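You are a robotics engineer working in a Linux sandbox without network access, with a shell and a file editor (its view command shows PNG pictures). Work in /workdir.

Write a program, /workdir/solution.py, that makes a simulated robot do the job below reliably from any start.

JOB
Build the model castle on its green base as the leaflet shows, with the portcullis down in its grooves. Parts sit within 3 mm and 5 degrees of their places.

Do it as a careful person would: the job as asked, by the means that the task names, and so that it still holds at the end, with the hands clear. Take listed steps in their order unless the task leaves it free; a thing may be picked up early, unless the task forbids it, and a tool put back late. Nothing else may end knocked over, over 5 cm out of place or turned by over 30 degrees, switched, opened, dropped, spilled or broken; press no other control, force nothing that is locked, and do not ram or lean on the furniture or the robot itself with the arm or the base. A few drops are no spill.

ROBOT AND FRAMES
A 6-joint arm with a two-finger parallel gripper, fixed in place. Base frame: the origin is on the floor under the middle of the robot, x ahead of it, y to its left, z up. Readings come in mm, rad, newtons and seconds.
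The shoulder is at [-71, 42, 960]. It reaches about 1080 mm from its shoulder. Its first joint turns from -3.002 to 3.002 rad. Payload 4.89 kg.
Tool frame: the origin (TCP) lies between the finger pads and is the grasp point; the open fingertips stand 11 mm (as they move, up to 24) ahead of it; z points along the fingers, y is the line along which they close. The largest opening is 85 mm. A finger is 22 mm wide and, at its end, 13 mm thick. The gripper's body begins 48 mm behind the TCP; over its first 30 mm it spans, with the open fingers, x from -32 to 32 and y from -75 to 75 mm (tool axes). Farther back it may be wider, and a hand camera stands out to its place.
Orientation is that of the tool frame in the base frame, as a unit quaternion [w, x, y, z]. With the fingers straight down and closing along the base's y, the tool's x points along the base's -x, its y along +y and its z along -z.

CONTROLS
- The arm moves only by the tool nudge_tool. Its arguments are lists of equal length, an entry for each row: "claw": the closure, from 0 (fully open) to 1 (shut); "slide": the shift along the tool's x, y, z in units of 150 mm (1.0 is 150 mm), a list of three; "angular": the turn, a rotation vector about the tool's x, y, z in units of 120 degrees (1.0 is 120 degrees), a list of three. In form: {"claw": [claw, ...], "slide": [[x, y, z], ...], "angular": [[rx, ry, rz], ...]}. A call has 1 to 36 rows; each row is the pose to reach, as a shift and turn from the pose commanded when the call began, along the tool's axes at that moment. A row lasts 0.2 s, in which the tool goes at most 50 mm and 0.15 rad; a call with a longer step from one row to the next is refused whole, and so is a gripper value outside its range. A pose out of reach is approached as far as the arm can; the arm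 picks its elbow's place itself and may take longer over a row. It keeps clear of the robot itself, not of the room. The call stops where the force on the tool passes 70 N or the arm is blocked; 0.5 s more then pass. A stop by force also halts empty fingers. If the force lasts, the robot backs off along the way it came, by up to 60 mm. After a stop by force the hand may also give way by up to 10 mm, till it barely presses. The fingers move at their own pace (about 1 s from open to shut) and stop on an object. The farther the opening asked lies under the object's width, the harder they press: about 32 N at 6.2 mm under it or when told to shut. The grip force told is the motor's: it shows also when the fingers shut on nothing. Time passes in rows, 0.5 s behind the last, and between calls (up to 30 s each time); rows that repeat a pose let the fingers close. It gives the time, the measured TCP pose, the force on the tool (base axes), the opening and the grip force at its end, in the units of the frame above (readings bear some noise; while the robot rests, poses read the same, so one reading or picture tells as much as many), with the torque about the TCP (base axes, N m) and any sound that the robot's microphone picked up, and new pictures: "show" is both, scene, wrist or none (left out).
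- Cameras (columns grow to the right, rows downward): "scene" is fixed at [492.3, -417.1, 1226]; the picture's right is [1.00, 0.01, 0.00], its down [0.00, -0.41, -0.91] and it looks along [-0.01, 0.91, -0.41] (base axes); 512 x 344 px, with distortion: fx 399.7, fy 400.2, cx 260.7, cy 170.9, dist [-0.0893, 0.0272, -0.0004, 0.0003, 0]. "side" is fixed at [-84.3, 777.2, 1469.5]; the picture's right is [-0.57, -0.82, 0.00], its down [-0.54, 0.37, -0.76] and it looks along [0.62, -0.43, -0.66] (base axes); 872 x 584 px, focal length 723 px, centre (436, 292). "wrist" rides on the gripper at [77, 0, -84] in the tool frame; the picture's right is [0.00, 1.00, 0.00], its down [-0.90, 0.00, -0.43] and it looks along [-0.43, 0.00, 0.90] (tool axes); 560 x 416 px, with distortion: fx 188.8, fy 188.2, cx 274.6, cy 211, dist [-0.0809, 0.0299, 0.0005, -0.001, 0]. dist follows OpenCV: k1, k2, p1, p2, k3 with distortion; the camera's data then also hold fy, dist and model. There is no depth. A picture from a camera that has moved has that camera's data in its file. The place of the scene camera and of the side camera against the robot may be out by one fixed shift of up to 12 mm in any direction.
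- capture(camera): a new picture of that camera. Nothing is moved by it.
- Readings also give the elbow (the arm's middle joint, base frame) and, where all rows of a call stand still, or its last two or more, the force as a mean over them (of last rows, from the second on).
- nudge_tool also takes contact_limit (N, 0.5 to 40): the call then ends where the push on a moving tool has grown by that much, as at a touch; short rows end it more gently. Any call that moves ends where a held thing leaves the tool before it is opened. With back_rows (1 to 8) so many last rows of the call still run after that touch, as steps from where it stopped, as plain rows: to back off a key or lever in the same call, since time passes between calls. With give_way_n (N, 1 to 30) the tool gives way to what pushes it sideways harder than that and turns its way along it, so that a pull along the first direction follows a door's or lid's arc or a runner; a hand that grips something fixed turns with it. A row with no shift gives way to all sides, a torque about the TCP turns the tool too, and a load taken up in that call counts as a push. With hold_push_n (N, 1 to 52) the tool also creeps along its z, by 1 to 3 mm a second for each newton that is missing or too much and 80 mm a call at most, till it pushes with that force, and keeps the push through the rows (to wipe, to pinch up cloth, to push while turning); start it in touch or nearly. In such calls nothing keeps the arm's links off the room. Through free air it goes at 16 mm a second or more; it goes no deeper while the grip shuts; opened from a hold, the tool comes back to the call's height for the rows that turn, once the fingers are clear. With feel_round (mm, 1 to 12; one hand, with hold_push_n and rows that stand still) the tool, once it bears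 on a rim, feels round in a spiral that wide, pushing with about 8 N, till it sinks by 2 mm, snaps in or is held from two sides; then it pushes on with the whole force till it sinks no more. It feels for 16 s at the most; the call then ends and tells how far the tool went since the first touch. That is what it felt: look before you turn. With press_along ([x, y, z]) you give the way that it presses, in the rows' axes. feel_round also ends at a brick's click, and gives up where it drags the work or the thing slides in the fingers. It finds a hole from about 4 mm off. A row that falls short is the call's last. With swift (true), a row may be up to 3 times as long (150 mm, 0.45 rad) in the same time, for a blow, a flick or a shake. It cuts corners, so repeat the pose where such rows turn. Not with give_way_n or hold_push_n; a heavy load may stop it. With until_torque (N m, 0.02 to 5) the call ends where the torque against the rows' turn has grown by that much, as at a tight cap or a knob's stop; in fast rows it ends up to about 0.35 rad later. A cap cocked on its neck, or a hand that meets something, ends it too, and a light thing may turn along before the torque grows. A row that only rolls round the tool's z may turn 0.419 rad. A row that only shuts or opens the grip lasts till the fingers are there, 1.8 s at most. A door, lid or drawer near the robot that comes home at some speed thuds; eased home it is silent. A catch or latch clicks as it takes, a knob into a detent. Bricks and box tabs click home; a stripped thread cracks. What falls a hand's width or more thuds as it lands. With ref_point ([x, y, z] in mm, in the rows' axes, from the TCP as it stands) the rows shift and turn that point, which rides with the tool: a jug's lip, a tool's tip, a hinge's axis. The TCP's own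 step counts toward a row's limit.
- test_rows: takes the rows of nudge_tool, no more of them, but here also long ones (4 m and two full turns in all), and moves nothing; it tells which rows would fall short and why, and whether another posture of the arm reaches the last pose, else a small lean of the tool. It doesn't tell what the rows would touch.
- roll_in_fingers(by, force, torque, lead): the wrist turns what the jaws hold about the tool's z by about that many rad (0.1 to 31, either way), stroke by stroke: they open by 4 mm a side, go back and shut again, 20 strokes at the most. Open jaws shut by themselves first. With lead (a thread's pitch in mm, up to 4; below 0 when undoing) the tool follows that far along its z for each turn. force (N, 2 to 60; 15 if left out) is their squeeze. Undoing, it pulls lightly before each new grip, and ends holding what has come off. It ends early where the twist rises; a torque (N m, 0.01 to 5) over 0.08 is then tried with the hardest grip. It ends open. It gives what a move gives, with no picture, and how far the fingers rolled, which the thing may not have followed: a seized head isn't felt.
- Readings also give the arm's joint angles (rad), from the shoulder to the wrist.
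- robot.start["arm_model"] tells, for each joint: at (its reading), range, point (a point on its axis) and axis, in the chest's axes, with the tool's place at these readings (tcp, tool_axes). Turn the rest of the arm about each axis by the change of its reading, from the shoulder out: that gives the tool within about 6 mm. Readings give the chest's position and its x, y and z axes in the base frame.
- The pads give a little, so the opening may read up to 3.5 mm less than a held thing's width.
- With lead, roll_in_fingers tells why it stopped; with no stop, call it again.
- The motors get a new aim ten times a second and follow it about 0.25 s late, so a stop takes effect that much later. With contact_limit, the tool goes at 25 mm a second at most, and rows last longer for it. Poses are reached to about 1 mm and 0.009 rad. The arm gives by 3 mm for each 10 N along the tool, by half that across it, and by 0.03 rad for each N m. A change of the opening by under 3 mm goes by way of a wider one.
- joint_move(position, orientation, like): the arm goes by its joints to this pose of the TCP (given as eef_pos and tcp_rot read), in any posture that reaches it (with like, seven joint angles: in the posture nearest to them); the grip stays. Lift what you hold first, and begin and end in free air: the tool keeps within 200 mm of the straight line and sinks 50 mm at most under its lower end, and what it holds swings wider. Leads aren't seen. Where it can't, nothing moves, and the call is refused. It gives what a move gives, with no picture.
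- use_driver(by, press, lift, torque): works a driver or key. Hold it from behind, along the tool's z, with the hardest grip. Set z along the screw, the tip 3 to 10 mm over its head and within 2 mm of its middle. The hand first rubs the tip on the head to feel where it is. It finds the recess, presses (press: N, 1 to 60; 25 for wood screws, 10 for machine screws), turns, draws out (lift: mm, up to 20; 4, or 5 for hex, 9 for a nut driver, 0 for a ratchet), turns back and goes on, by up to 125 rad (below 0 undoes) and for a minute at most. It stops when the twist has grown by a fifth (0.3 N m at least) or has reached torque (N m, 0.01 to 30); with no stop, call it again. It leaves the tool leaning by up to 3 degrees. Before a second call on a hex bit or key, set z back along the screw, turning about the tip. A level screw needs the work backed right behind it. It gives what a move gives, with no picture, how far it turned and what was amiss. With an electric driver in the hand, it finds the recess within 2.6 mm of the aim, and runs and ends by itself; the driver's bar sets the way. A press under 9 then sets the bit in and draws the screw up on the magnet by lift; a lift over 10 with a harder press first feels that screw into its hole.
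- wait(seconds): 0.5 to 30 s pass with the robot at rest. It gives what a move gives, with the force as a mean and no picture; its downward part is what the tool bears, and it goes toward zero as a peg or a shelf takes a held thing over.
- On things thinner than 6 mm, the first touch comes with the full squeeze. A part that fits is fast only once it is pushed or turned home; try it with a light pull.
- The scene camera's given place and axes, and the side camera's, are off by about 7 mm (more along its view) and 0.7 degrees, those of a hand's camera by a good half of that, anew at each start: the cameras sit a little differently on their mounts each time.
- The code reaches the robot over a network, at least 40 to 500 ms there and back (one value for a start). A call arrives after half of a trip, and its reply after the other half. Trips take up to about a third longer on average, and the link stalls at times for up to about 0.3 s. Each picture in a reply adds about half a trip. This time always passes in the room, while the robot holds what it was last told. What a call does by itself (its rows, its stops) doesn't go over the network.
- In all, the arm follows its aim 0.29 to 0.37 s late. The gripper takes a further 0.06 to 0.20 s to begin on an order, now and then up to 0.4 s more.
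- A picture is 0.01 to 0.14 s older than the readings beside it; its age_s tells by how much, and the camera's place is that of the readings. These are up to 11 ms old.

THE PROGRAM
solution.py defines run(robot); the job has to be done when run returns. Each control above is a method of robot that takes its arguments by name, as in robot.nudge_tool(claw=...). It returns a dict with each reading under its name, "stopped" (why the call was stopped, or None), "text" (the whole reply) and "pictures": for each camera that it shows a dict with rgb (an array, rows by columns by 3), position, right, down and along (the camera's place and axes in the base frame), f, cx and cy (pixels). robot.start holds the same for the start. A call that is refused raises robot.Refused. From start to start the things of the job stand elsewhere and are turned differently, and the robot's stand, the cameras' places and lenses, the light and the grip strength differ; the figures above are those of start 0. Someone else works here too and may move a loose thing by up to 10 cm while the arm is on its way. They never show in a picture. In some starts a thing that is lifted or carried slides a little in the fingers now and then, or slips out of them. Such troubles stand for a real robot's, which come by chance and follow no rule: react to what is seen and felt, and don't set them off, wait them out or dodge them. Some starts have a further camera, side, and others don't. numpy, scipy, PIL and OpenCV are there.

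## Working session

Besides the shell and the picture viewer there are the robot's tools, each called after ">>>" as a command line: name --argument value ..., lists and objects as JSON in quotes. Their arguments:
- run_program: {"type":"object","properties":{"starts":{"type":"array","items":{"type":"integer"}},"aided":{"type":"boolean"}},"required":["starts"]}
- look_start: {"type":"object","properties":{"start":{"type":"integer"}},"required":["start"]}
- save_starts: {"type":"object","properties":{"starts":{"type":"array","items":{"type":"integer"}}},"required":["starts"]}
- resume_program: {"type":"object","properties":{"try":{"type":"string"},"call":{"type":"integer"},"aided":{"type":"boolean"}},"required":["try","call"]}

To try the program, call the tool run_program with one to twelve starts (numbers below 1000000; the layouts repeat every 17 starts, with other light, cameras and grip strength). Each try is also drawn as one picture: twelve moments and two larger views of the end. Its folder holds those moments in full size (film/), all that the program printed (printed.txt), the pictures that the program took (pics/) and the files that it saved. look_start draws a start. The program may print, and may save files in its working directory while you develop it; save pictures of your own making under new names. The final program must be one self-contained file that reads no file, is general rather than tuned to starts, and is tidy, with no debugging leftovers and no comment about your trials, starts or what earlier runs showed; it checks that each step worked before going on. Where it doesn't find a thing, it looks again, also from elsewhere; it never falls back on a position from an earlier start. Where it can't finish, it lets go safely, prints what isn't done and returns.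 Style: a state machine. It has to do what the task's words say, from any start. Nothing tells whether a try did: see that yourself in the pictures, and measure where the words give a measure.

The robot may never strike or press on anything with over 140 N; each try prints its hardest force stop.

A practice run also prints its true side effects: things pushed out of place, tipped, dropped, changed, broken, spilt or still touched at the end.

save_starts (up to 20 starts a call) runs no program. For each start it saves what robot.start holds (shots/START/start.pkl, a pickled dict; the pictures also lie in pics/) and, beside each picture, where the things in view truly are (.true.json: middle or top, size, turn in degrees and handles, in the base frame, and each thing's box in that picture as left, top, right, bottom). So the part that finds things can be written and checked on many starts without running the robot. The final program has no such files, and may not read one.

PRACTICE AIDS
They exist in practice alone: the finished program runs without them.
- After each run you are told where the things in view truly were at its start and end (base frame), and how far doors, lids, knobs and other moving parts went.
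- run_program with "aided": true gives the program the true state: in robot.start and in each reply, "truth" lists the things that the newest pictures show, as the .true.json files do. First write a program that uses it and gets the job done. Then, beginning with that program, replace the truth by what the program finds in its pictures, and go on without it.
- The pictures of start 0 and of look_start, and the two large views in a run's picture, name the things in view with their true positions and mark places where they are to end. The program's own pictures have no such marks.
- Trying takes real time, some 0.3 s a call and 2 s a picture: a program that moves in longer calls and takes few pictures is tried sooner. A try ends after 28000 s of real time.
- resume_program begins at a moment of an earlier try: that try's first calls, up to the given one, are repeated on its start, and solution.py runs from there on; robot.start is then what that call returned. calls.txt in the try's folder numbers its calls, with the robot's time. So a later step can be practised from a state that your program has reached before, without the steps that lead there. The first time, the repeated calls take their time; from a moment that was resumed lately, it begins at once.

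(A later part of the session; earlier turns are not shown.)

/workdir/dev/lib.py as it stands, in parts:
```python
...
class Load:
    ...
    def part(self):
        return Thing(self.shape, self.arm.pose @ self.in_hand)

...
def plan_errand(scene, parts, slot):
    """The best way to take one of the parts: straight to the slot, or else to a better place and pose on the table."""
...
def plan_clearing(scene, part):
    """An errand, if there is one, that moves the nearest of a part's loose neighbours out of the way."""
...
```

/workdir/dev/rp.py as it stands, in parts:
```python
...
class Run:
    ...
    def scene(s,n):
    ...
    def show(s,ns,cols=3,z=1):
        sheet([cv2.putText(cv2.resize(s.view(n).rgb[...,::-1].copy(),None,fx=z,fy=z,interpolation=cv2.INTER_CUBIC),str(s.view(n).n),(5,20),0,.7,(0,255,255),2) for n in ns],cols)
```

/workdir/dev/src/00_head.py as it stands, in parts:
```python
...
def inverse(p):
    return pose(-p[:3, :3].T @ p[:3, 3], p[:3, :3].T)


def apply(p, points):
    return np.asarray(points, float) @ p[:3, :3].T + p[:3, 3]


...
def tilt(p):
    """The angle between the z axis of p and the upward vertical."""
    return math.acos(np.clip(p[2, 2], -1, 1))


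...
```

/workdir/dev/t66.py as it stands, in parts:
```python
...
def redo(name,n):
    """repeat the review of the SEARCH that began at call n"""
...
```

```bash
cd /workdir/dev; cat src/70_job*; cat build.py dev_log.py stress4.py
```

```text
# ---------------------------------------------------------------- the job

class State(Enum):
    LOCATE = "find the base"
    CALIBRATE = "calibrate the hand camera on the base"
    SURVEY = "find the parts"
    PLAN = "choose the next part"
    SEARCH = "find a missing part"
    APPROACH = "go to the part"
    GRASP = "pick the part up"
    LIFT = "lift the part"
    CARRY = "carry the part to its place"
    SEAT = "seat the part"
    RELEASE = "let go of the part"
    SET_DOWN = "set the part down for a new grip"
    INSPECT = "check the castle"
    GIVE_UP = "give up"
    DONE = "done"


TOUCH = 4.5  # the growth of force that ends a guarded move
MAX_VISITS = 12  # of one state for one part
# Views of the base for calibration: where in its frame, and the hand's yaw, pitch and roll in degrees.
CALIBRATION_VIEWS = [((0, -20, 110), 60, 20, 0), ((-20, -20, 125), 30, 0, 0), ((-20, 20, 110), -30, 0, 0),
                     ((0, 0, 110), -90, 0, 22), ((0, 30, 125), -90, 0, 0), ((0, 0, 110), -90, 0, -22),
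                     ((20, 20, 110), -150, 0, 0), ((20, -20, 125), 150, 0, 0)]
SURVEY_VIEWS = [((x, 0, 170), 180) for x in range(390, -400, -85)] + [((x, 190, 170), 0) for x in range(-500, 280, 85)]


def facing_out(place, height, turn=0.0):
    """The tool's pose over a place, with its camera looking away from the robot but for turn."""
    return within_reach(downward(place + UP * height, math.atan2(*(FIRST_AXIS - place)[1::-1]) + turn))


class Builder:
    """The state machine: each state is a method that does its step, checks it, and returns the next state."""

    def __init__(self, robot):
        self.robot, self.arm = robot, Arm(robot)
        self.camera = Camera(self.arm)
        self.visits, self.trouble = Counter(), None
        self.base = self.scene = self.slot = self.errand = self.load = None
        self.place = self.turn = None  # the stance at the slot, and which of its like turns the part has there
        self.sought = None  # a part that is to be looked for where it was last

    def run(self):
        state = State.LOCATE
        while state is not State.DONE:
            log(f"[{self.robot.n}] {self.arm.reply['time']:.0f}s", state.name, self.slot and self.slot.shape.name, state=self)
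            self.visits[state, self.slot] += 1
            if self.visits[state, self.slot] > MAX_VISITS and state is not State.PLAN:
                state = self.fail(f"I could not {state.value}")
            try:
                state = getattr(self, state.name.lower())()
            except self.robot.Refused as refusal:
                state = State.DONE if state is State.GIVE_UP else self.fail(f"a move was refused: {refusal}")

    def fail(self, trouble):
        self.trouble = trouble
        return State.GIVE_UP

    def attempt(self, state):
        """How often this state has been entered for the present part before."""
        return self.visits[state, self.slot] - 1

    # -------- getting about

    def travel(self, goal):
        """Goes up, over everything, and to the goal or above it; returns a picture from where it got to."""
        arm, span = self.arm, max(self.arm.opening, FULL_OPENING * (1 - self.arm.claw))
        body = np.vstack([hand_skin(round(span))[::2], [(0, y, tip_ahead(span)) for y in np.linspace(-span / 2, span / 2, 7)]])
        if self.load:
            body = np.vstack([body, apply(self.load.in_hand, self.load.shape.skin[::3])])
            way, options = plan_way(self.scene, arm.pose, goal, body, 22, 25, inland=80), {"contact_limit": TOUCH}
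        else:
            way, options = plan_way(self.scene, arm.pose, goal, body, 88, 16), {}
        if way[0][2, 3] > arm.pose[2, 3] + 4 and \
                not arm.move(shifted(arm.pose, UP * min(70, way[0][2, 3] - arm.pose[2, 3])), way[0], stride=25, **options):
            return self.camera.look()
        return self.camera.look(*way[1:], stride=32, **options)

    def rise(self, height):
        return self.arm.move(within_reach(shifted(self.arm.pose, UP * height)), stride=20)

    def let_go(self, opening):
        """Opens the fingers and draws them up clear of the part, which it returns."""
        arm, part, self.load = self.arm, self.load.part, None
        arm.set_opening(opening)
        arm.move(shifted(arm.pose, UP * (part.corners[:, 2].max() + 6 - apply(arm.pose, hand_skin(opening))[:, 2].min())), stride=14)
        return part

    # -------- finding out where things are

    def locate(self):
        """Finds the base in the fixed cameras' pictures and then from above, else by sweeping the hand camera."""
        fixed = [View(self.robot.capture(camera=name)["pictures"][name]) for name in self.robot.start["pictures"] if name != "wrist"]
        guess, _ = find_base(fixed, (450, 150, TABLE_GUESS), 600, 5)
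        sweep = [FIRST_AXIS * LEVEL + [520 * math.cos(a), 520 * math.sin(a), TABLE_GUESS] for a in np.arange(60, -61, -24) * DEG]
        for place, height in [(guess[:3, 3], 260)] + [(place, 330) for place in sweep]:
            self.arm.move(shifted(self.arm.pose, UP * max(0, TABLE_GUESS + height - self.arm.pose[2, 3])))
            found, match = find_base([self.camera.look(facing_out(place, height))], place, 150, 2.5)
            log("  base", found[:3, 3].round(), round(heading(found) / DEG), round(match, 2))
            if match > 0.72:
                self.base = Thing(BASE, found)
                return State.CALIBRATE
        return State.LOCATE

    def calibrate(self):
        base, views = self.base, []
        self.camera.mount = self.camera.nominal
        for place, yaw, pitch, roll in CALIBRATION_VIEWS:
            tool = downward(apply(base.pose, place), heading(base.pose) + yaw * DEG) @ pose(axes=rotation(np.array([roll, pitch, 0]) * DEG))
            if reachable(tool):
                views.append(self.camera.look(tool))
        likeness = calibrate(self.camera, views, base)
        agreement = best_fit(base, [base.pose, base.pose @ upright(0, 0, 0, math.pi)], views, widths=(3, 2.5, 1.5, 0.9))
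        log("  calibrated", round(likeness, 2), round(agreement, 2), base.pose[:3, 3].round(1), round(heading(base.pose) / DEG, 1))
        if likeness < 0.82 or agreement < 0.7:
            return State.LOCATE
        self.camera.learn_colours(views, base)
        self.scene = Scene(base)
        return State.SURVEY

    def survey(self):
        scene = self.scene
        tools = [within_reach(downward(apply(scene.base.pose, place), heading(scene.base.pose) + yaw * DEG)) for place, yaw in SURVEY_VIEWS]
        views = [self.camera.look(tool) for tool in tools if reachable(tool)]
        scan = Scan(scene.chart, views)
        scene.fixed += scan.leaflets()
        scene.find_standing(scan)
        scene.map_the_rest(views)
        log("  survey", len(scene.fixed), len(scene.loose), truth=self)
        return State.PLAN

    def search(self):
        """Looks for missing parts: round the place where one went missing, then over the whole table."""
        scene, attempt, sought, self.sought = self.scene, self.attempt(State.SEARCH), self.sought, None
        self.arm.set_opening(FULL_OPENING)
        if sought:
            middle = np.r_[sought.middle[:2], scene.table]
            chart = scene.chart_around(middle, 220, 2.0)
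            tools = [facing_out(middle + 55 * np.array([math.cos(a), math.sin(a), 0]), 160, turn * DEG)
                     for a, turn in zip(np.arange(5) * 72 * DEG, (-100, -50, 0, 50, 100))]
        else:
            chart, frame = scene.chart, scene.chart.origin @ upright(520, 180, 0)
            tools = [within_reach(downward(apply(frame, np.add(place, (-40 * (attempt % 2), 35 * (attempt % 3 - 1), 0))),
                                           heading(frame) + yaw * DEG)) for place, yaw in SURVEY_VIEWS]
        views = [self.travel(tool) for tool in tools if reachable(tool)]
        scene.review(Scan(chart, views), sought)
        log("  search", [(s.name, scene.missing(s)) for s in FINDING_ORDER if scene.missing(s)], truth=self)
        return State.SEARCH if sought and any(map(scene.missing, FINDING_ORDER)) else State.PLAN

    # -------- building

    def plan(self):
        scene = self.scene
        self.slot = next((slot for slot in scene.slots if not slot.part), None)
        if not self.slot:
            return State.INSPECT
        parts = [part for part in scene.loose if part.shape is self.slot.shape]
        if not parts or self.sought:
            return State.SEARCH
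        self.errand = plan_errand(scene, parts, self.slot)
        log("  errand", apply(inverse(scene.base.pose), self.errand.part.pose[:3, 3]).round(), "cost", round(self.errand.cost, 1), "open", self.errand.pick.opening, "lean", round(180 - tilt(self.errand.pick.tool) / DEG), "NOTE detour" * (self.errand.rest is not None))
        if self.errand.cost < math.inf:
            return State.APPROACH
        if self.visits[State.SEARCH, self.slot] < 2:
            return self.lose(parts[0])
        self.errand = plan_clearing(scene, parts[0])
        log("  NOTE clearing", self.errand and self.errand.part.shape.name)
        return State.APPROACH if self.errand else self.fail(f"there is no way to take hold of the {self.slot.shape.name}")

    def lose(self, part):
        """Notes that a part is not where it was thought to be."""
        self.scene.loose = [other for other in self.scene.loose if other is not part]
        self.sought, self.load = part, None
        return State.SEARCH

    def follow(self, view):
        """Refits the part that is being fetched to its pictures, and keeps the grip on it; returns whether it is there."""
        part, pick, views = self.errand.part, self.errand.pick, self.errand.views
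        before, others = part.pose, self.scene.others(part)
        views.append(view)
        agreement = best_fit(part, [before], views, others, freedom=ON_TABLE / 4)
        log("  follow", round(agreement, 2), round(gap(before, part.pose), 1), round(angle_between(before, part.pose) / DEG, 1), "col", round(colour_match(part, [view], others), 2), "bare", round(bare_share(part, [view], others), 2))
        pick.tool = part.pose @ inverse(before) @ pick.tool
        return gap(before, part.pose) < 5 and agreement > 0.5 + 0.6 * bare_share(part, [view], others)

    def approach(self):
        self.arm.claw = claw_for(self.errand.pick.opening)
        view = self.travel(self.errand.pick.tool)
        moved = self.scene.moved([view])
        if moved:
            return self.lose(moved[0])
        return State.GRASP if self.follow(view) else self.lose(self.errand.part)

    def grasp(self):
        arm, part, pick = self.arm, self.errand.part, self.errand.pick
        lowest = apply(pick.tool, hand_skin(pick.opening))[:, 2].min()
        above = shifted(pick.tool, UP * (part.corners[:, 2].max() + 5 - lowest))
        arm.settle(shifted(pick.tool, UP * min(70, arm.pose[2, 3] - pick.tool[2, 3])), within=2.5)
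        clear = arm.settle(above, 1.5, contact_limit=TOUCH) and arm.move(shifted(pick.tool, UP * 1.5), contact_limit=TOUCH)
        if not clear or not self.follow(self.camera.look()) or not arm.settle(pick.tool, 0.7, contact_limit=TOUCH):
            log("  no grasp", arm.stopped, arm.miss(pick.tool).round(1))
            self.scene.blocked += [pick.tool] * bool(arm.stopped)
            self.rise(70)
            return self.lose(part)
        arm.set_opening(0)
        log("  closed", arm.opening, self.errand.width, arm.miss(pick.tool).round(1), arm.force)
        if abs(arm.opening + 1 - self.errand.width) > 3.5:
            arm.set_opening(pick.opening)
            self.rise(70)
            return self.lose(part)
        view, miss = self.camera.look(), arm.miss(pick.tool)
        part.pose = view.tool @ inverse(shifted(pick.tool, -pick.tool[:3, 0] * (pick.tool[:3, 0] @ miss) - UP * miss[2])) @ part.pose
        before = part.pose
        agreement = fit(part, [view], self.scene.others(part), ON_TABLE / 25, widths=NARROW)
        log("  gripped", round(agreement, 2), ((part.pose - before)[:3, 3] @ view.tool[:3, :3]).round(1), round(angle_between(part.pose, before) / DEG, 1))
        self.scene.loose.remove(part)
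        self.load = Load(arm, part, view)
        return State.LIFT

    def check_load(self, view):
        """The state that has to follow if the held part has dropped or slid, else None."""
        if self.load.is_gone:
            log("  dropped", self.load.shape.name, (self.load.part.middle - self.errand.part.middle).round())
            return self.lose(self.load.part)
        return None if self.load.track(view, self.scene.things) else State.SET_DOWN

    def lift(self):
        view = self.camera.look(shifted(self.arm.pose, UP * 20), contact_limit=TOUCH)
        return self.check_load(view) or (State.CARRY if self.errand.rest is None else State.SET_DOWN)

    def look_at_castle(self, views):
        """Refits the castle, and the parts that are to bear the next; returns whether it is about where it was."""
        scene, load = self.scene, [self.load.part] if self.load else []
        before = scene.base.pose
        agreement = scene.refit_castle(views, load, freedom=ON_TABLE / 5)
        log("  castle", round(agreement, 2), (scene.base.pose - before)[:2, 3].round(1), round(wrap(heading(scene.base.pose) - heading(before)) / DEG, 1))
        if agreement < 0.5:
            scene.move_castle(find_base(views, before[:3, 3], 130, 2)[0])
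            scene.refit_castle(views, load, widths=(3, 2.5, 1.5, 0.9))
        return gap(before, scene.base.pose) < 4

    def tool_at(self, height, aside=0.0):
        """The tool's pose that has the held part this high over its seat, and aside by this share of the slot's via."""
        shift = UP * height + self.scene.base.pose[:3, :3] @ self.slot.via * aside
        return shifted(self.scene.place_of(self.slot), shift) @ self.turn @ self.load.grip.tool

    def carry(self):
        scene, slot, load = self.scene, self.slot, self.load
        place = scene.place_of(slot)
        self.place = Room(scene, place[:3, 3]).best_stance(place, slot.shape, load.grip, scene.base.pose[:3, :3] @ slot.via)
        if self.place.cost == math.inf:
            log("  NOTE no room")
            return State.SET_DOWN
        self.turn = inverse(place) @ self.place.tool @ load.in_hand
        goal = self.tool_at(slot.depth + 30, 1)
        view = self.travel(goal)
        if mishap := self.check_load(view):
            return mishap
        if gap(view.tool, within_reach(goal)) > 15:
            log("  NOTE carry stopped", gap(view.tool, goal))
            self.rise(20)
            return State.CARRY
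        return State.SEAT if self.look_at_castle([view]) else State.CARRY

    def seat(self):
        """Brings the part just over its peg, looks again, and tries there and in a ring round it till the part sinks in."""
        arm, slot, attempt = self.arm, self.slot, self.attempt(State.SEAT)
        foot, over = self.load.in_hand[:3, 3], slot.depth + 7
        arm.settle(self.tool_at(-arm.miss(self.tool_at(0), foot)[2], 1), 1.5, foot)
        clear = arm.move(self.tool_at(over + 2, 1), contact_limit=TOUCH) and arm.settle(self.tool_at(over, 0.5), 1.2, foot, contact_limit=TOUCH)
        log("  NOTE blocked" * (not clear), quiet=clear)
        view = self.camera.look()
        if mishap := self.check_load(view):
            return mishap
        if self.look_at_castle([view]) and clear and arm.settle(self.tool_at(over), 1.2, self.load.in_hand[:3, 3], contact_limit=TOUCH):
            ring = [(1.3 + 1.2 * (attempt % 2)) * np.array([math.cos(a), math.sin(a), 0]) for a in np.arange(6) * 120.0 * DEG + np.repeat([0, 60 * DEG], 3)]
            for aim in [np.zeros(3), *ring]:
                arm.settle(shifted(self.tool_at(slot.depth + 1.8), aim), 0.45, self.load.in_hand[:3, 3], contact_limit=TOUCH)
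                log("  over", (-arm.miss(self.tool_at(0), self.load.in_hand[:3, 3]) @ self.scene.base.pose[:3, :3]).round(1), arm.stopped and "STOP")
                if self.press() and not self.load.is_gone:
                    return State.RELEASE
                if self.load.is_gone:
                    return self.lose(self.load.part)
        self.rise(25)
        return State.SET_DOWN if attempt % 2 else State.CARRY

    def press(self):
        """Lowers the part till it is home, easing it where it binds; returns whether it got there."""
        arm, slot, foot, binds = self.arm, self.slot, self.load.in_hand[:3, 3], 0
        while binds < 5:
            miss = arm.miss(self.tool_at(-3), foot)
            aside = 0.12 * arm.force * LEVEL if binds else 0.5 * miss * LEVEL * (miss[2] > 3 - slot.depth)
            free = arm.move(shifted(arm.pose, aside + UP * max(miss[2], -12)), stride=4, contact_limit=TOUCH + binds) \
                and arm.force[2] < TOUCH + binds
            *off, height = -arm.miss(self.tool_at(0), foot)
            log("  press", (-arm.miss(self.tool_at(0), foot) @ self.scene.base.pose[:3, :3]).round(1), (arm.force @ self.scene.base.pose[:3, :3]).round(1), "free" if free else "stop")
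            if not free and height > slot.depth - 1.2:
                return False
            if math.hypot(*off) > 4.5:
                break
            if height < (0.5 if free else slot.slack if binds else 1.2):
                return True
            binds += not free
        arm.move(shifted(arm.pose, UP * (slot.depth + 2 - height)), stride=5)
        return False

    def release(self):
        """Lets go, and measures the part from two sides."""
        arm, scene, slot = self.arm, self.scene, self.slot
        slot.part = self.let_go(self.place.opening)
        slot.part.pose = scene.place_of(slot) @ self.turn
        views = [self.camera.look(shifted(arm.pose, UP * 25), stride=25)]
        aside = arm.pose[:3, 1] * math.copysign(1, arm.pose[:3, 1] @ (slot.part.middle - scene.base.pose[:3, 3]))
        views.append(self.travel(shifted(arm.pose, 50 * aside - 65 * unit(arm.pose[:3, 0] * LEVEL))))
        self.look_at_castle(views)
        log(" ", truth=self)
        return State.PLAN if scene.is_seated(slot, views) else State.INSPECT

    def set_down(self):
        """Puts the held part on the table, or back in its holder, and has it found again there."""
        arm, load, rest = self.arm, self.load, self.errand.rest
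        stance, place = plan_set_down(self.scene, load, np.eye(4) if rest is None else rest, urgent=rest is None)
        if stance.cost == math.inf:
            return self.fail(f"there is no room to set the {load.shape.name} down")
        log("  set down at", apply(inverse(self.scene.base.pose), stance.tool[:3, 3]).round(), round(stance.cost, 1))
        if gap(load.part.pose, place) > 8 or angle_between(arm.pose, stance.tool) > 25 * DEG:
            view = self.travel(stance.tool)
            if self.check_load(view) is State.SEARCH:
                return State.SEARCH
        goal = place @ load.grip.tool
        arm.settle(shifted(goal, UP * max(-arm.miss(goal)[2], 3)), 1.0, contact_limit=TOUCH)
        touched = not arm.move(shifted(goal, -UP * 16), stride=6, contact_limit=TOUCH)
        log("  set down", touched, arm.miss(goal).round(1))
        if load.is_gone:
            return self.lose(load.part)
        if not touched or arm.miss(goal)[2] < -18:
            self.rise(25)
            return State.SET_DOWN
        self.sought = self.let_go(stance.opening)
        self.sought.pose = place
        self.scene.loose.append(self.sought)
        return State.SEARCH

    def inspect(self):
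        """Measures the castle from all round. A part that is not in its place counts as loose again."""
        scene = self.scene
        self.arm.set_opening(FULL_OPENING)
        views = [self.travel(facing_out(apply(scene.base.pose, (x, y, 0)), 175, turn * DEG))
                 for x, y, turn in ((-40, 20, -120), (-30, -40, -40), (0, -70, 0), (30, -40, 40), (40, 20, 120))]
        self.look_at_castle(views)
        for slot in scene.uncovered():
            if not scene.is_seated(slot, views):
                scene.loose.append(slot.part)
                self.sought, slot.part = slot.part, None
        if not all(slot.part for slot in scene.slots):
            return State.PLAN
        self.arm.move(facing_out(scene.base.pose[:3, 3], 300))
        print("The castle is built.")
        return State.DONE

    def give_up(self):
        """Lowers a held part till it rests, lets go, backs off, and tells what is not done."""
        if self.load:
            self.set_down()
        if self.load:
            self.arm.move(shifted(self.arm.pose, UP * (self.scene.table - 2 - self.load.part.corners[:, 2].min())), contact_limit=TOUCH)
            self.let_go(min(FULL_OPENING, round(self.load.width + 12)))
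        self.rise(max(0, TABLE_GUESS + 280 - self.arm.pose[2, 3]))
        slots = self.scene.slots if self.scene else castle_plan()
        print(f"Stopped, since {self.trouble}. Not built in:", ", ".join(slot.shape.name for slot in slots if not slot.part))
        return State.DONE


def run(robot):
    Builder(robot).run()
import glob,sys,re
src=''.join(open(f).read() for f in sorted(glob.glob('/workdir/dev/src/*.py')))
lg=open('/workdir/dev/dev_log.py').read()
open('/workdir/dev/lib.py','w').write(src+'\n'+lg)
if sys.argv[1:]==['final']:
    out=''.join(l for l in src.splitlines(True) if not re.match(r'\s*log\(',l))
    open('/workdir/solution.py','w').write(out.rstrip()+'\n')
elif len(sys.argv)>1:
    extra=''.join(open(f).read() for f in sys.argv[1:] if f!='-')
    open('/workdir/solution.py','w').write(src+'\n'+lg+'\n'+extra)
import pickle, traceback, time as _time
np.set_printoptions(suppress=True, linewidth=200)
_OUT=[]
def truth_errors(job):
    tr=job.robot.truth; out=[]; sc=job.scene
    if not tr: return ''
    for t in tr:
        c=np.array(t['centre']); things=[p for p in sc.things if p.shape.name.split()[-1] in t['name'] and p.shape not in (ROOF,)]
        if not things: continue
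        p=min(things,key=lambda p:np.linalg.norm(p.middle-c)); d=(c-p.middle)@sc.base.pose[:3,:3]
        if np.linalg.norm(d)>2.2 or t.get('tilt',0)>3: out.append(f"{t['name']} {d.round()} tilt {t.get('tilt')}")
    return 'TRUTH '+'; '.join(out) if out else ''
_SNAP=[]
def snap(job,name):
    sc,cam=job.scene,job.camera; T=lambda t:t and (t.shape.name,t.pose.copy())
    d=dict(n=job.robot.n,state=name,mount=cam.mount,white=cam.white,bare=cam.bare,held=job.load and job.load.in_hand)
    if sc:
        d.update(origin=sc.chart.origin,base=sc.base.pose,built=[T(s.part) for s in sc.slots],loose=[T(t) for t in sc.loose],fixed=[T(t) for t in sc.fixed],
                 slot=job.slot and sc.slots.index(job.slot),part=job.errand and T(job.errand.part),pick=job.errand and job.errand.pick.tool,width=job.errand and job.errand.width)
        if name=='PLAN' and not any('clutter' in x for x in _SNAP): d.update(clutter=sc.clutter.astype(np.uint8),top=sc.table_top.copy())
    _SNAP.append(d)
def log(*a, quiet=False, state=None, truth=None):
    if not _OUT: _OUT.extend([open('out.txt','w'),open('all.txt','w')])
    if state is not None: snap(state,a[1])
    if truth is not None: a=a+(truth_errors(truth),)
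    for f in _OUT[quiet:]: print(*a, file=f, flush=True)
class Spy:
    def __init__(s, robot):
        s.r=robot; s.start=robot.start; s.Refused=robot.Refused; s.n=0; s.truth=robot.start.get('truth'); s.calls=[('start',{},s.strip(robot.start))]
    def strip(s,r):
        r=dict(r); r['pictures']={k:{a:b for a,b in v.items() if a!='rgb'} for k,v in (r.get('pictures') or {}).items()}; return r
    def __getattr__(s, name):
        def call(**kw):
            r=getattr(s.r,name)(**kw); s.n+=1; s.calls.append((name,kw,s.strip(r)))
            if r.get('truth'): s.truth=r['truth']
            return r
        return call
def run(robot):
    spy=Spy(robot); t0=_time.process_time()
    try: Builder(spy).run()
    except Exception: log(traceback.format_exc())
    finally:
        log('cpu',round(_time.process_time()-t0),'calls',spy.n); pickle.dump((spy.calls,_SNAP),open('calls.pkl','wb'))
import random
_B=Builder
class Builder(_B):
    """practice only: lets parts fall on the way, and skips a slot that fails"""
    P=0.4
    def travel(self,goal):
        if not hasattr(self,'rng'): self.rng=random.Random(int(abs(self.base.pose[0,3])*1000)); self.seen=set()
        arm=self.arm
        if self.load and self.slot not in self.seen and self.visits[State.CARRY,self.slot]:
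            self.seen.add(self.slot)
            if self.rng.random()<(0.7 if self.slot.shape is PORTCULLIS else self.P):
                body=np.vstack([hand_skin(round(arm.opening))[::2],apply(self.load.in_hand,self.load.shape.skin[::3])])
                way=plan_way(self.scene,arm.pose,goal,body,22,25,inland=80)
                L=np.cumsum([np.linalg.norm(a[:3,3]-b[:3,3]) for a,b in zip([arm.pose]+way,way)])
                k=min(int(np.searchsorted(L,self.rng.uniform(20,175))),len(way)-1)
                arm.move(*way[:k+1],stride=32,contact_limit=TOUCH)
                p=self.load.part; log('  STRESS drop',p.shape.name,'from',apply(inverse(self.base.pose),p.pose[:3,3]).round())
                arm.claw=claw_for(arm.opening+8); step=self.rng.choice([0,4,8])*unit(np.array([self.rng.gauss(0,1),self.rng.gauss(0,1),0]))
                arm.send([shifted(arm.pose,step*i) for i in (1,2,3)]); arm.set_opening(0)
                return self.camera.look()
        return _B.travel(self,goal)
    def search(self):
        nxt=_B.search(self)
        for p in self.scene.loose:
            if tilt(p.pose)>.2 or p.corners[:,2].min()>self.scene.table+5: log('  STRESS lying',p.shape.name,p.pose[2,:3].round(1),apply(inverse(self.base.pose),p.middle).round())
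        return nxt
    def run(self):
        state = State.LOCATE
        while state is not State.DONE:
            log(f"[{self.robot.n}] {self.arm.reply['time']:.0f}s", state.name, self.slot and self.slot.shape.name, state=self)
            self.visits[state, self.slot] += 1
            if self.visits[state, self.slot] > (7 if state is State.SEARCH else MAX_VISITS) and state is not State.PLAN:
                state = self.fail(f"I could not {state.value}")
            if state is State.GIVE_UP and self.slot:
                log('  STRESS FAIL',self.slot.shape.name,self.trouble)
                if self.load: self.set_down()
                if not self.load:
                    gone=[self.slot]
                    for s in self.scene.slots:
                        if any(o in gone for o in s.on): gone.append(s)
                    for s in gone: s.part=Thing(s.shape,upright(0,-2000,0)); s.skipped=True
                    self.sought=None; state=State.PLAN; continue
            if state is State.INSPECT and not self.slot: return
            state = getattr(self, state.name.lower())()
ONBASE=15
```

```bash
cd /workdir/dev; python3 build.py -; cat t66.py; cat rp.py; cat sm.py; sleep 200; tail -n +19 /tmp/a.txt
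```

```text
from rp import *
def redo(name,n):
    """repeat the review of the SEARCH that began at call n"""
    R=Run(name); i=[k for k,x in enumerate(R.snaps) if x['n']==n and x['state']=='SEARCH'][0]; x=R.snaps[i]; end=R.snaps[i+1]['n']
    R.snap=lambda n:x
    S=R.scene(n); V=[R.view(k) for k in R.pics if n<k<=end]; S.holder=next((t for t in S.fixed if t.shape is HOLDER),None)
    for sl in S.slots:
        if sl.part and sl.part.pose[1,3]<-1500: sl.part=None
    if len(V)<8:
        mid=np.mean([v.tool[:3,3] for v in V],0); mid[2]=S.table; chart=S.chart_around(mid,220,2)
    else: chart=S.chart
    sought=S.loose[-1] if R.snaps[i-1]['state']=='SET_DOWN' else None
    before=list(S.loose); t0=time.time(); print('==',name,n,len(V),'sought',sought and sought.shape.name)
    S.review(Scan(chart,V),sought)
    tr=[c[2]['truth'] for c in R.calls[:end+1] if c[2].get('truth')]
    for t in S.loose:
        if t not in before:
            s=''
            T=[u for u in (tr[-1] if tr else []) if t.shape.name.split()[-1] in u['name']]
            if T: u=min(T,key=lambda u:np.linalg.norm(u['centre']-t.middle)); s=f"truth off {(u['centre']-t.middle).round()} tilt {u.get('tilt')}"
            print('   ->',t.shape.name,apply(inverse(S.base.pose),t.middle).round(),'tilt',round(tilt(t.pose)/DEG),s)
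    print('   missing',[s.name for s in FINDING_ORDER if S.missing(s)],round(time.time()-t0),'s',flush=True)
    return R,S,V
if __name__=='__main__':
    for a in sys.argv[1:]:
        r,s,n=a.split(':'); redo(f'{r}_start{s}',int(n))
from dbg import *
import lib,sys,os
from PIL import Image
lib._OUT.extend([sys.stdout,open('/tmp/allx.txt','w')])
SH={x.name:x for x in vars(lib).values() if isinstance(x,Shape)}
class Run:
    def __init__(s,name):
        s.dir=sorted(glob.glob(f'/workdir/runs/{name}'))[-1];d=pickle.load(open(s.dir+'/calls.pkl','rb'))
        s.calls,s.snaps=d if isinstance(d,tuple) else (d,[])
        s.files={};k=0;fs=sorted(glob.glob(s.dir+'/pics/*_wrist.png'),key=lambda f:int(f.split('/')[-1].split('_')[0]))
        s.pics=[i for i,c in enumerate(s.calls) if 'wrist' in c[2]['pictures']]
        assert len(fs)==len(s.pics),(len(fs),len(s.pics))
        s.files=dict(zip(s.pics,fs));s.cam=mkcam(s.reply(0))
        if s.snaps: x=s.snaps[-1];s.cam.mount,s.cam.white,s.cam.bare=x['mount'],x['white'],x['bare']
    def reply(s,n):
        r=dict(s.calls[n][2])
        if n in s.files: r['pictures']={'wrist':dict(r['pictures']['wrist'],rgb=np.array(Image.open(s.files[n]).convert('RGB')))}
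        return r
    def view(s,n):
        n=max(i for i in s.pics if i<=n);r=s.reply(n);v=s.cam.view(r);v.rgb=r['pictures']['wrist']['rgb'];v.n=n;return v
    def snap(s,n): return [x for x in s.snaps if x['n']<=n][-1]
    def scene(s,n):
        x=s.snap(n);T=lambda t:t and Thing(SH[t[0]],t[1].copy())
        S=Scene(Thing(BASE,x['origin']@upright(520,180,0)));S.base.pose=x['base'].copy()
        for sl,t in zip(S.slots,x['built']): sl.part=T(t)
        S.loose=[T(t) for t in x['loose']];S.fixed=[T(t) for t in x['fixed']]
        c=[y for y in s.snaps if 'clutter' in y]
        if c: S.clutter,S.table_top=c[0]['clutter'].astype(np.float32),c[0]['top']
        S.part=T(x['part']);S.held=x['held'];S.slot=x['slot'] is not None and S.slots[x['slot']]
        S.loose=[S.part if S.part and np.allclose(t.pose,S.part.pose) else t for t in S.loose]
        return S
    def show(s,ns,cols=3,z=1):
        sheet([cv2.putText(cv2.resize(s.view(n).rgb[...,::-1].copy(),None,fx=z,fy=z,interpolation=cv2.INTER_CUBIC),str(s.view(n).n),(5,20),0,.7,(0,255,255),2) for n in ns],cols)
"""summarise runs: python3 sm.py 011"""
import sys,glob,re
fl=lambda l:[float(x) for x in re.findall(r'-?\d+\.\d*',l)]
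for d in sorted(glob.glob(f'/workdir/runs/{sys.argv[1]}*')):
    L=open(d+'/out.txt').read().splitlines();print('==',d.split('/')[-1],L[-1],'|',open(d+'/printed.txt').read().strip()[:90])
    cur='';overs=0;out=[];prev=''
    for l in L:
        if l.startswith('['):
            m=l.split();cur=m[0]+' '+' '.join(m[2:])
            if m[2]=='SEARCH': out.append(cur)
            if m[2]=='RELEASE' and overs>2: out.append(f'{cur}: {overs} tries')
            if m[2]=='RELEASE' or m[2]=='PLAN': overs=0
            continue
        w=l.split()
        if not w: continue
        bad=False
        if w[0]=='over': overs+=1
        if w[0]=='follow': bad=float(w[1])<.6 or float(w[2])>2.5
        if w[0]=='gripped': bad=float(w[1])<.6 or max(map(abs,fl(l)[1:]))>1.6
        if w[0]=='castle': bad=float(w[1])<.65 or max(map(abs,fl(l)[1:]))>2
        if w[0]=='in': bad=float(w[2])<.55 or max(map(abs,fl(l)[1:7]))>2.5
        if w[0]=='placed': bad=fl(l)[0]<.6 or max(map(abs,fl(l)[1:]))>2
        if w[0]=='final': bad=fl(l)[0]<.55 or fl(l)[1]>2 or fl(l)[2]>3
        pass
        if w[0] in('dropped','no','Traceback','File','SLID','confirm') or 'NOTE' in l or 'Error' in l or 'TRUTH' in l or 'STOP' in l: bad=True
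        if bad: out.append(f'{cur}: {" ".join(l.split())}')
        prev=l
    n=int(sys.argv[2]) if len(sys.argv)>2 else 14
    for o in out[:n]: print('  ',o[:200])
    if len(out)>n: print('   ...',len(out)-n,'more')
   missing ['keep roof'] 266 s
== 023_start211 232 20 sought None
  confirm keep roof []
```

```bash
cd /workdir/dev; kill -- -$(cat /tmp/bash_jobs.1000/efc8a10d3d1b/pid); 
cat > t67.py <<'E'
from rp import *
R=Run('023_start214')
for x in R.snaps:
    if 140<=x['n']<=200: print(x['n'],x['state'],end='; ')
print()
n=[x['n'] for x in R.snaps if x['state']=='PLAN' and x['n']>=157][0]
S=R.scene(n)
ly=[p for p in S.loose if tilt(p.pose)>.3]
for p in ly:
    print(p.shape.name,apply(inverse(S.base.pose),p.middle).round())
    t0=time.time(); e=plan_errand(S,[p],S.slot); print('direct',e.cost,time.time()-t0)
    t0=time.time(); e=plan_clearing(S,p); print('clear',e and (e.part.shape.name,apply(inverse(S.base.pose),e.part.middle).round(),e.cost,e.rest),time.time()-t0)
    if e:
        S.loose.remove(e.part); e2=plan_errand(S,[p],S.slot); print('after',e2.cost)
E
(timeout 500 python3 t66.py 023:213:187 023:213:212 023:213:236 > /tmp/a.txt 2>&1 &) ; timeout 500 python3 t67.py; sleep 60; cat /tmp/a.txt
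```

```text
140 CARRY; 144 SEARCH; 150 PLAN; 150 SEARCH; 157 PLAN; 157 SEARCH; 164 PLAN; 164 GIVE_UP; 164 PLAN; 164 APPROACH; 166 GRASP; 174 LIFT; 175 CARRY; 178 SEARCH; 185 SEARCH; 
== 023_start213 187 5 sought None
  confirm tall drum [(90, -328, 58, 20, 321), (90, -322, 54, 20, 310), (90, -322, 54, 20, 310), (90, -323, 48, 20, 77), (0, -322, 48, 28, 52), (0, -322, 48, 28, 52), (0, -322, 48, 28, 52), (0, -322, 48, 28, 52), (90, -319, 53, 20, 47)]
   -> tall drum [-328.   58.   20.] tilt 90 truth off [ 0.  0. -0.] tilt 90
   missing [] 18 s
== 023_start213 212 5 sought None
  confirm tall drum [(90, -328, 58, 20, 318), (90, -322, 54, 20, 311), (90, -322, 54, 20, 311), (90, -322, 48, 20, 61), (0, -323, 48, 28, 39), (0, -323, 48, 28, 39), (0, -323, 48, 28, 39), (0, -323, 48, 28, 39), (90, -319, 53, 20, 29)]
   -> tall drum [-328.   58.   20.] tilt 90 truth off [ 0.  0. -0.] tilt 90
   missing [] 18 s
```

```bash
cd /workdir/dev; 
cat > t67.py <<'E'
from t66 import *
R,S,V=redo('023_start214',144)
ly=[p for p in S.loose if tilt(p.pose)>.3]
for p in ly:
    print(p.shape.name,apply(inverse(S.base.pose),p.middle).round())
    t0=time.time(); e=plan_errand(S,[p],S.slot); print('direct',e.cost,time.time()-t0)
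    t0=time.time(); e=plan_clearing(S,p); print('clear',e and (e.part.shape.name,apply(inverse(S.base.pose),e.part.middle).round(),e.cost,e.rest),time.time()-t0)
    if e:
        S.loose.remove(e.part); e2=plan_errand(S,[p],S.slot); print('after',e2.cost)
R.show([145,147,149],3)
E
timeout 500 python3 t67.py; cat /tmp/a.txt | tail -5
```

```text
== 023_start214 144 5 sought None
  confirm tall drum [(90, 244, 112, 20, 273), (90, 244, 112, 20, 273), (90, 237, 109, 20, 248), (88, 245, 112, 20, 232), (92, 238, 109, 20, 208), (90, 252, 107, 20, 77), (90, 252, 104, 20, 52), (180, 239, 105, 28, -34), (180, 239, 105, 28, -34)]
   -> tall drum [244. 112.  20.] tilt 90 truth off [-0.  1.  0.] tilt 90
   missing [] 28 s
tall drum [244. 112.  20.]
direct inf 4.168105363845825
clear ('gate pier', array([250.,  71.,  28.]), np.float64(22.04584604300298), array([[1., 0., 0., 0.],
       [0., 1., 0., 0.],
       [0., 0., 1., 0.],
       [0., 0., 0., 1.]])) 3.794780731201172
after 45.25466203398334
   missing [] 18 s
== 023_start213 236 5 sought tall drum
  confirm tall drum [(180, -45, 187, 28, 454), (180, -45, 187, 28, 454), (180, -45, 187, 28, 454), (180, -45, 187, 28, 454), (180, -45, 187, 28, 454), (180, -45, 187, 28, 452), (180, -45, 187, 28, 452), (180, -45, 187, 28, 452), (180, -45, 187, 28, 452)]
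   -> tall drum [-45. 187.  28.] tilt 180 truth off [-0. -0. -1.] tilt 180
   missing [] 30 s
```

```bash
cd /workdir/dev; for m in black yapf autopep8 pycodestyle pyflakes ruff pylint; do python3 -c "import $m" 2>/dev/null && echo have $m; done; python3 build.py final; wc /workdir/solution.py; awk 'length>120' /workdir/solution.py | wc -l; awk 'length>130' /workdir/solution.py | wc -l; python3 build.py -; ls /workdir/runs | tail -5; python3 sm.py 018 6 | cut -c1-170
```

```text
  1965  13112 104277 /workdir/solution.py
87
29
023_start211
023_start212
023_start213
023_start214
023_start215
== 018_start100 cpu 172 calls 595 | The castle is built.
   [216] CARRY short wall: dropped short wall [ 15. -18. 51.]
   [219] SEARCH short wall
   [219] SEARCH short wall: confirm short wall 90 479 [(90, 479), (90, 213), (180, -104), (180, -104), (0, -123), (0, -123)]
   [226] PLAN short wall: errand [-249. 34. 7.] cost 30.4 open 85.0 lean 45 NOTE detour
   [243] SEARCH short wall
   [384] RELEASE lintel: placed lintel 0.68 [0.1 1. 1.4] 3.2
   ... 2 more
== 018_start101 cpu 148 calls 572 | The castle is built.
   [156] RELEASE tall drum: 4 tries
   [250] SEAT gate pier: NOTE blocked
   [250] SEAT gate pier: SLID 0.64 [-2.7 -0.2 3.9] [ 0.1 -4.5 0.3] 37.7 like 0.09 0.29
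   [254] SET_DOWN gate pier: SLID 0.67 [-4.3 -0.4 7.3] [ 0.3 -4.6 0.7] 37.5 like 0.14 0.29
   [261] SEARCH gate pier
   [364] RELEASE lintel: placed lintel 0.7 [-0.4 1.2 0.3] 3.5
   ... 2 more
== 018_start102 cpu 166 calls 560 | The castle is built.
   [109] RELEASE tall drum: 4 tries
   [522] RELEASE keep roof: placed keep roof 0.78 [-0. 0.1 -0.1] 2.8
== 018_start103 cpu 180 calls 546 | The castle is built.
   [50] RELEASE keep: placed keep 0.77 [0.7 1.1 1.8] 3.9
   [258] RELEASE gate pier: 4 tries
   [337] RELEASE lintel: placed lintel 0.68 [-0.1 0.2 1.8] 2.8
   [434] SEARCH cone roof
   [434] SEARCH cone roof: confirm cone roof 0 254 [(0, 254), (0, 254), (0, 254), (0, 254), (122, 130), (122, 129)]
   [539] INSPECT None: placed battlement 0.65 [0.2 0. 1.1] 2.2
== 018_start104 cpu 238 calls 739 | The castle is built.
   [176] CARRY long wall: SLID 0.70 [-2.1 -0. 3.4] [-0.1 -3.6 -0. ] 42.7 like 0.16 0.25
   [179] SET_DOWN long wall: SLID 0.71 [-2.2 0.1 3.5] [-0.2 -3.7 -0. ] 42.7 like 0.15 0.25
   [185] SEARCH long wall
   [274] CARRY gate pier: SLID 0.65 [ 5.3 -0.1 13.3] [-0.4 6.8 -0.2] 42.7 like 0.04 0.22
   [276] SET_DOWN gate pier: SLID 0.46 [ 4.7 0. 13.6] [-0.3 6.5 0.3] 42.8 like 0.11 0.36
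   [282] SEARCH gate pier
   ... 15 more
== 018_start105 cpu 622 calls 455 | Stopped, since I could not find a missing part. Not built in: long wall, short wall, short
   [72] CARRY tall drum: SLID 0.54 [-1.7 -0.1 24.6] [ 0.3 0.1 -0. ] 27.2 like 0.06 0.10
   [73] SET_DOWN tall drum: SLID 0.54 [-2. -0.1 25. ] [ 0.1 -0.2 -0. ] 26.8 like 0.07 0.11
   [80] SEARCH tall drum
   [190] RELEASE tall drum: 13 tries
   [257] SEAT long wall: over [0.2 8.3 9.5] STOP
   [257] SEAT long wall: over [0.2 8.2 7.6] STOP
   ... 17 more
== 018_start106 cpu 203 calls 635 | The castle is built.
   [219] CARRY short wall: dropped short wall [ 9. -27. 39.]
   [222] SEARCH short wall
   [222] SEARCH short wall: confirm short wall 180 354 [(0, 401), (0, 401), (180, 354), (180, 354), (90, -142), (90, -162)]
   [230] PLAN short wall: errand [-225. 174. 42.] cost 41.5 open 36 lean 45 NOTE detour
   [246] SEARCH short wall
   [253] PLAN short wall: errand [-225. 169. 39.] cost 23.7 open 36 lean 45 NOTE detour
   ... 9 more
== 018_start107 cpu 177 calls 522 | The castle is built.
   [132] SEARCH tall drum
   [132] SEARCH tall drum: confirm tall drum 0 363 [(0, 363), (0, 363), (0, 363), (0, 363), (90, -13), (90, -19)]
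   [331] RELEASE lintel: placed lintel 0.69 [0. 1.1 1.1] 4.8
   [487] RELEASE keep roof: placed keep roof 0.73 [-0.2 -0.2 2.2] 2.7
   [515] INSPECT None: placed battlement 0.68 [0.1 0.1 0.5] 2.4
== 018_start108 cpu 149 calls 552 | The castle is built.
   [139] GRASP tall drum: follow 0.5 0.1 0.1 col 0.23 bare 0.45
   [139] GRASP tall drum: no grasp None [ 0.8 -0.8 -1.8]
   [143] SEARCH tall drum
   [143] SEARCH tall drum: confirm tall drum 0 341 [(0, 341), (0, 341), (0, 341), (0, 341), (90, -34), (90, -48)]
   [514] RELEASE keep roof: placed keep roof 0.77 [-0.5 -0.3 1.5] 2.6
== 018_start109 cpu 157 calls 584 | The castle is built.
   [42] CARRY keep: SLID 0.67 [ 0.7 -0.1 5.4] [ 0.3 0.8 -0.2] 36.0 like 0.03 0.28
   [44] SET_DOWN keep: SLID 0.71 [0.6 0.2 4.6] [ 0.2 0.4 -0.4] 35.5 like 0.01 0.33
   [49] SEARCH keep
   [103] SEARCH tall drum
   [103] SEARCH tall drum: confirm cone roof 0 209 [(0, 209), (0, 209), (0, 209), (0, 209), (122, 155), (122, 100)]
   [211] LIFT short wall: SLID 0.43 [-0.6 -1.2 17.6] [-0.2 -1.1 2.4] 36.1 like 0.05 0.24
   ... 2 more
== 018_start110 cpu 168 calls 635 | The castle is built.
   [94] CARRY tall drum: dropped tall drum [ 27. -70. 53.]
   [97] SEARCH tall drum
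   [97] SEARCH tall drum: confirm cone roof 0 209 [(0, 209), (0, 209), (0, 209), (0, 209), (122, 127), (122, 90)]
   [97] SEARCH tall drum: confirm tall drum 0 352 [(0, 352), (0, 352), (0, 352), (0, 352), (90, 9), (90, -8)]
   [261] RELEASE short wall: 3 tries
   [366] RELEASE lintel: placed lintel 0.68 [0.4 0.5 0.6] 3.4
   ... 9 more
== 018_start111 cpu 157 calls 615 | The castle is built.
   [60] GRASP tall drum: follow 0.47 0.1 0.2 col 0.5 bare 0.62
   [60] GRASP tall drum: no grasp None [-1.1 0.1 -1.9]
   [65] SEARCH tall drum
   [65] SEARCH tall drum: confirm tall drum 0 352 [(0, 352), (0, 352), (0, 352), (0, 352), (90, -75), (90, -94)]
   [125] RELEASE tall drum: 7 tries
   [429] LIFT battlement: in hand 0.75 [0.5 0.1 0. ] [-0. 3.1 -0.1] 40.2 like 0.90 0.13
```

```bash
cd /workdir/dev; python3 sm.py 018_start105 40 | cut -c1-190; python3 build.py final; awk 'length>120 {print NR": "$0}' /workdir/solution.py | cut -c1-60 | head -100 >/dev/null; python3 build.py -
```

```text
== 018_start105 cpu 622 calls 455 | Stopped, since I could not find a missing part. Not built in: long wall, short wall, short
   [72] CARRY tall drum: SLID 0.54 [-1.7 -0.1 24.6] [ 0.3 0.1 -0. ] 27.2 like 0.06 0.10
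   [73] SET_DOWN tall drum: SLID 0.54 [-2. -0.1 25. ] [ 0.1 -0.2 -0. ] 26.8 like 0.07 0.11
   [80] SEARCH tall drum
   [190] RELEASE tall drum: 13 tries
   [257] SEAT long wall: over [0.2 8.3 9.5] STOP
   [257] SEAT long wall: over [0.2 8.2 7.6] STOP
   [257] SEAT long wall: over [0.2 7.3 6.6] STOP
   [268] RELEASE long wall: 3 tries
   [268] RELEASE long wall: NOTE off long wall 0.62 [-1.1 -1.1 4.1] 5.0
   [272] INSPECT long wall: NOTE off long wall 0.63 [ 0. -3.4 11.6] 1.2
   [278] SEARCH long wall
   [285] SEARCH long wall
   [292] SEARCH long wall
   [315] SEARCH long wall
   [338] SEARCH long wall
   [361] SEARCH long wall
   [384] SEARCH long wall
   [407] SEARCH long wall
   [430] SEARCH long wall
   [430] SEARCH long wall: confirm long wall 180 22 [(90, 42), (180, 22), (180, 22), (90, -18), (0, -30), (0, -30)]
   [453] PLAN long wall: errand [-489. 13. 64.] cost 45.6 open 64 lean 0 NOTE detour
   [453] APPROACH long wall: follow 0.38 7.0 7.6 col 0.75 bare 0.26
   [454] SEARCH long wall
```

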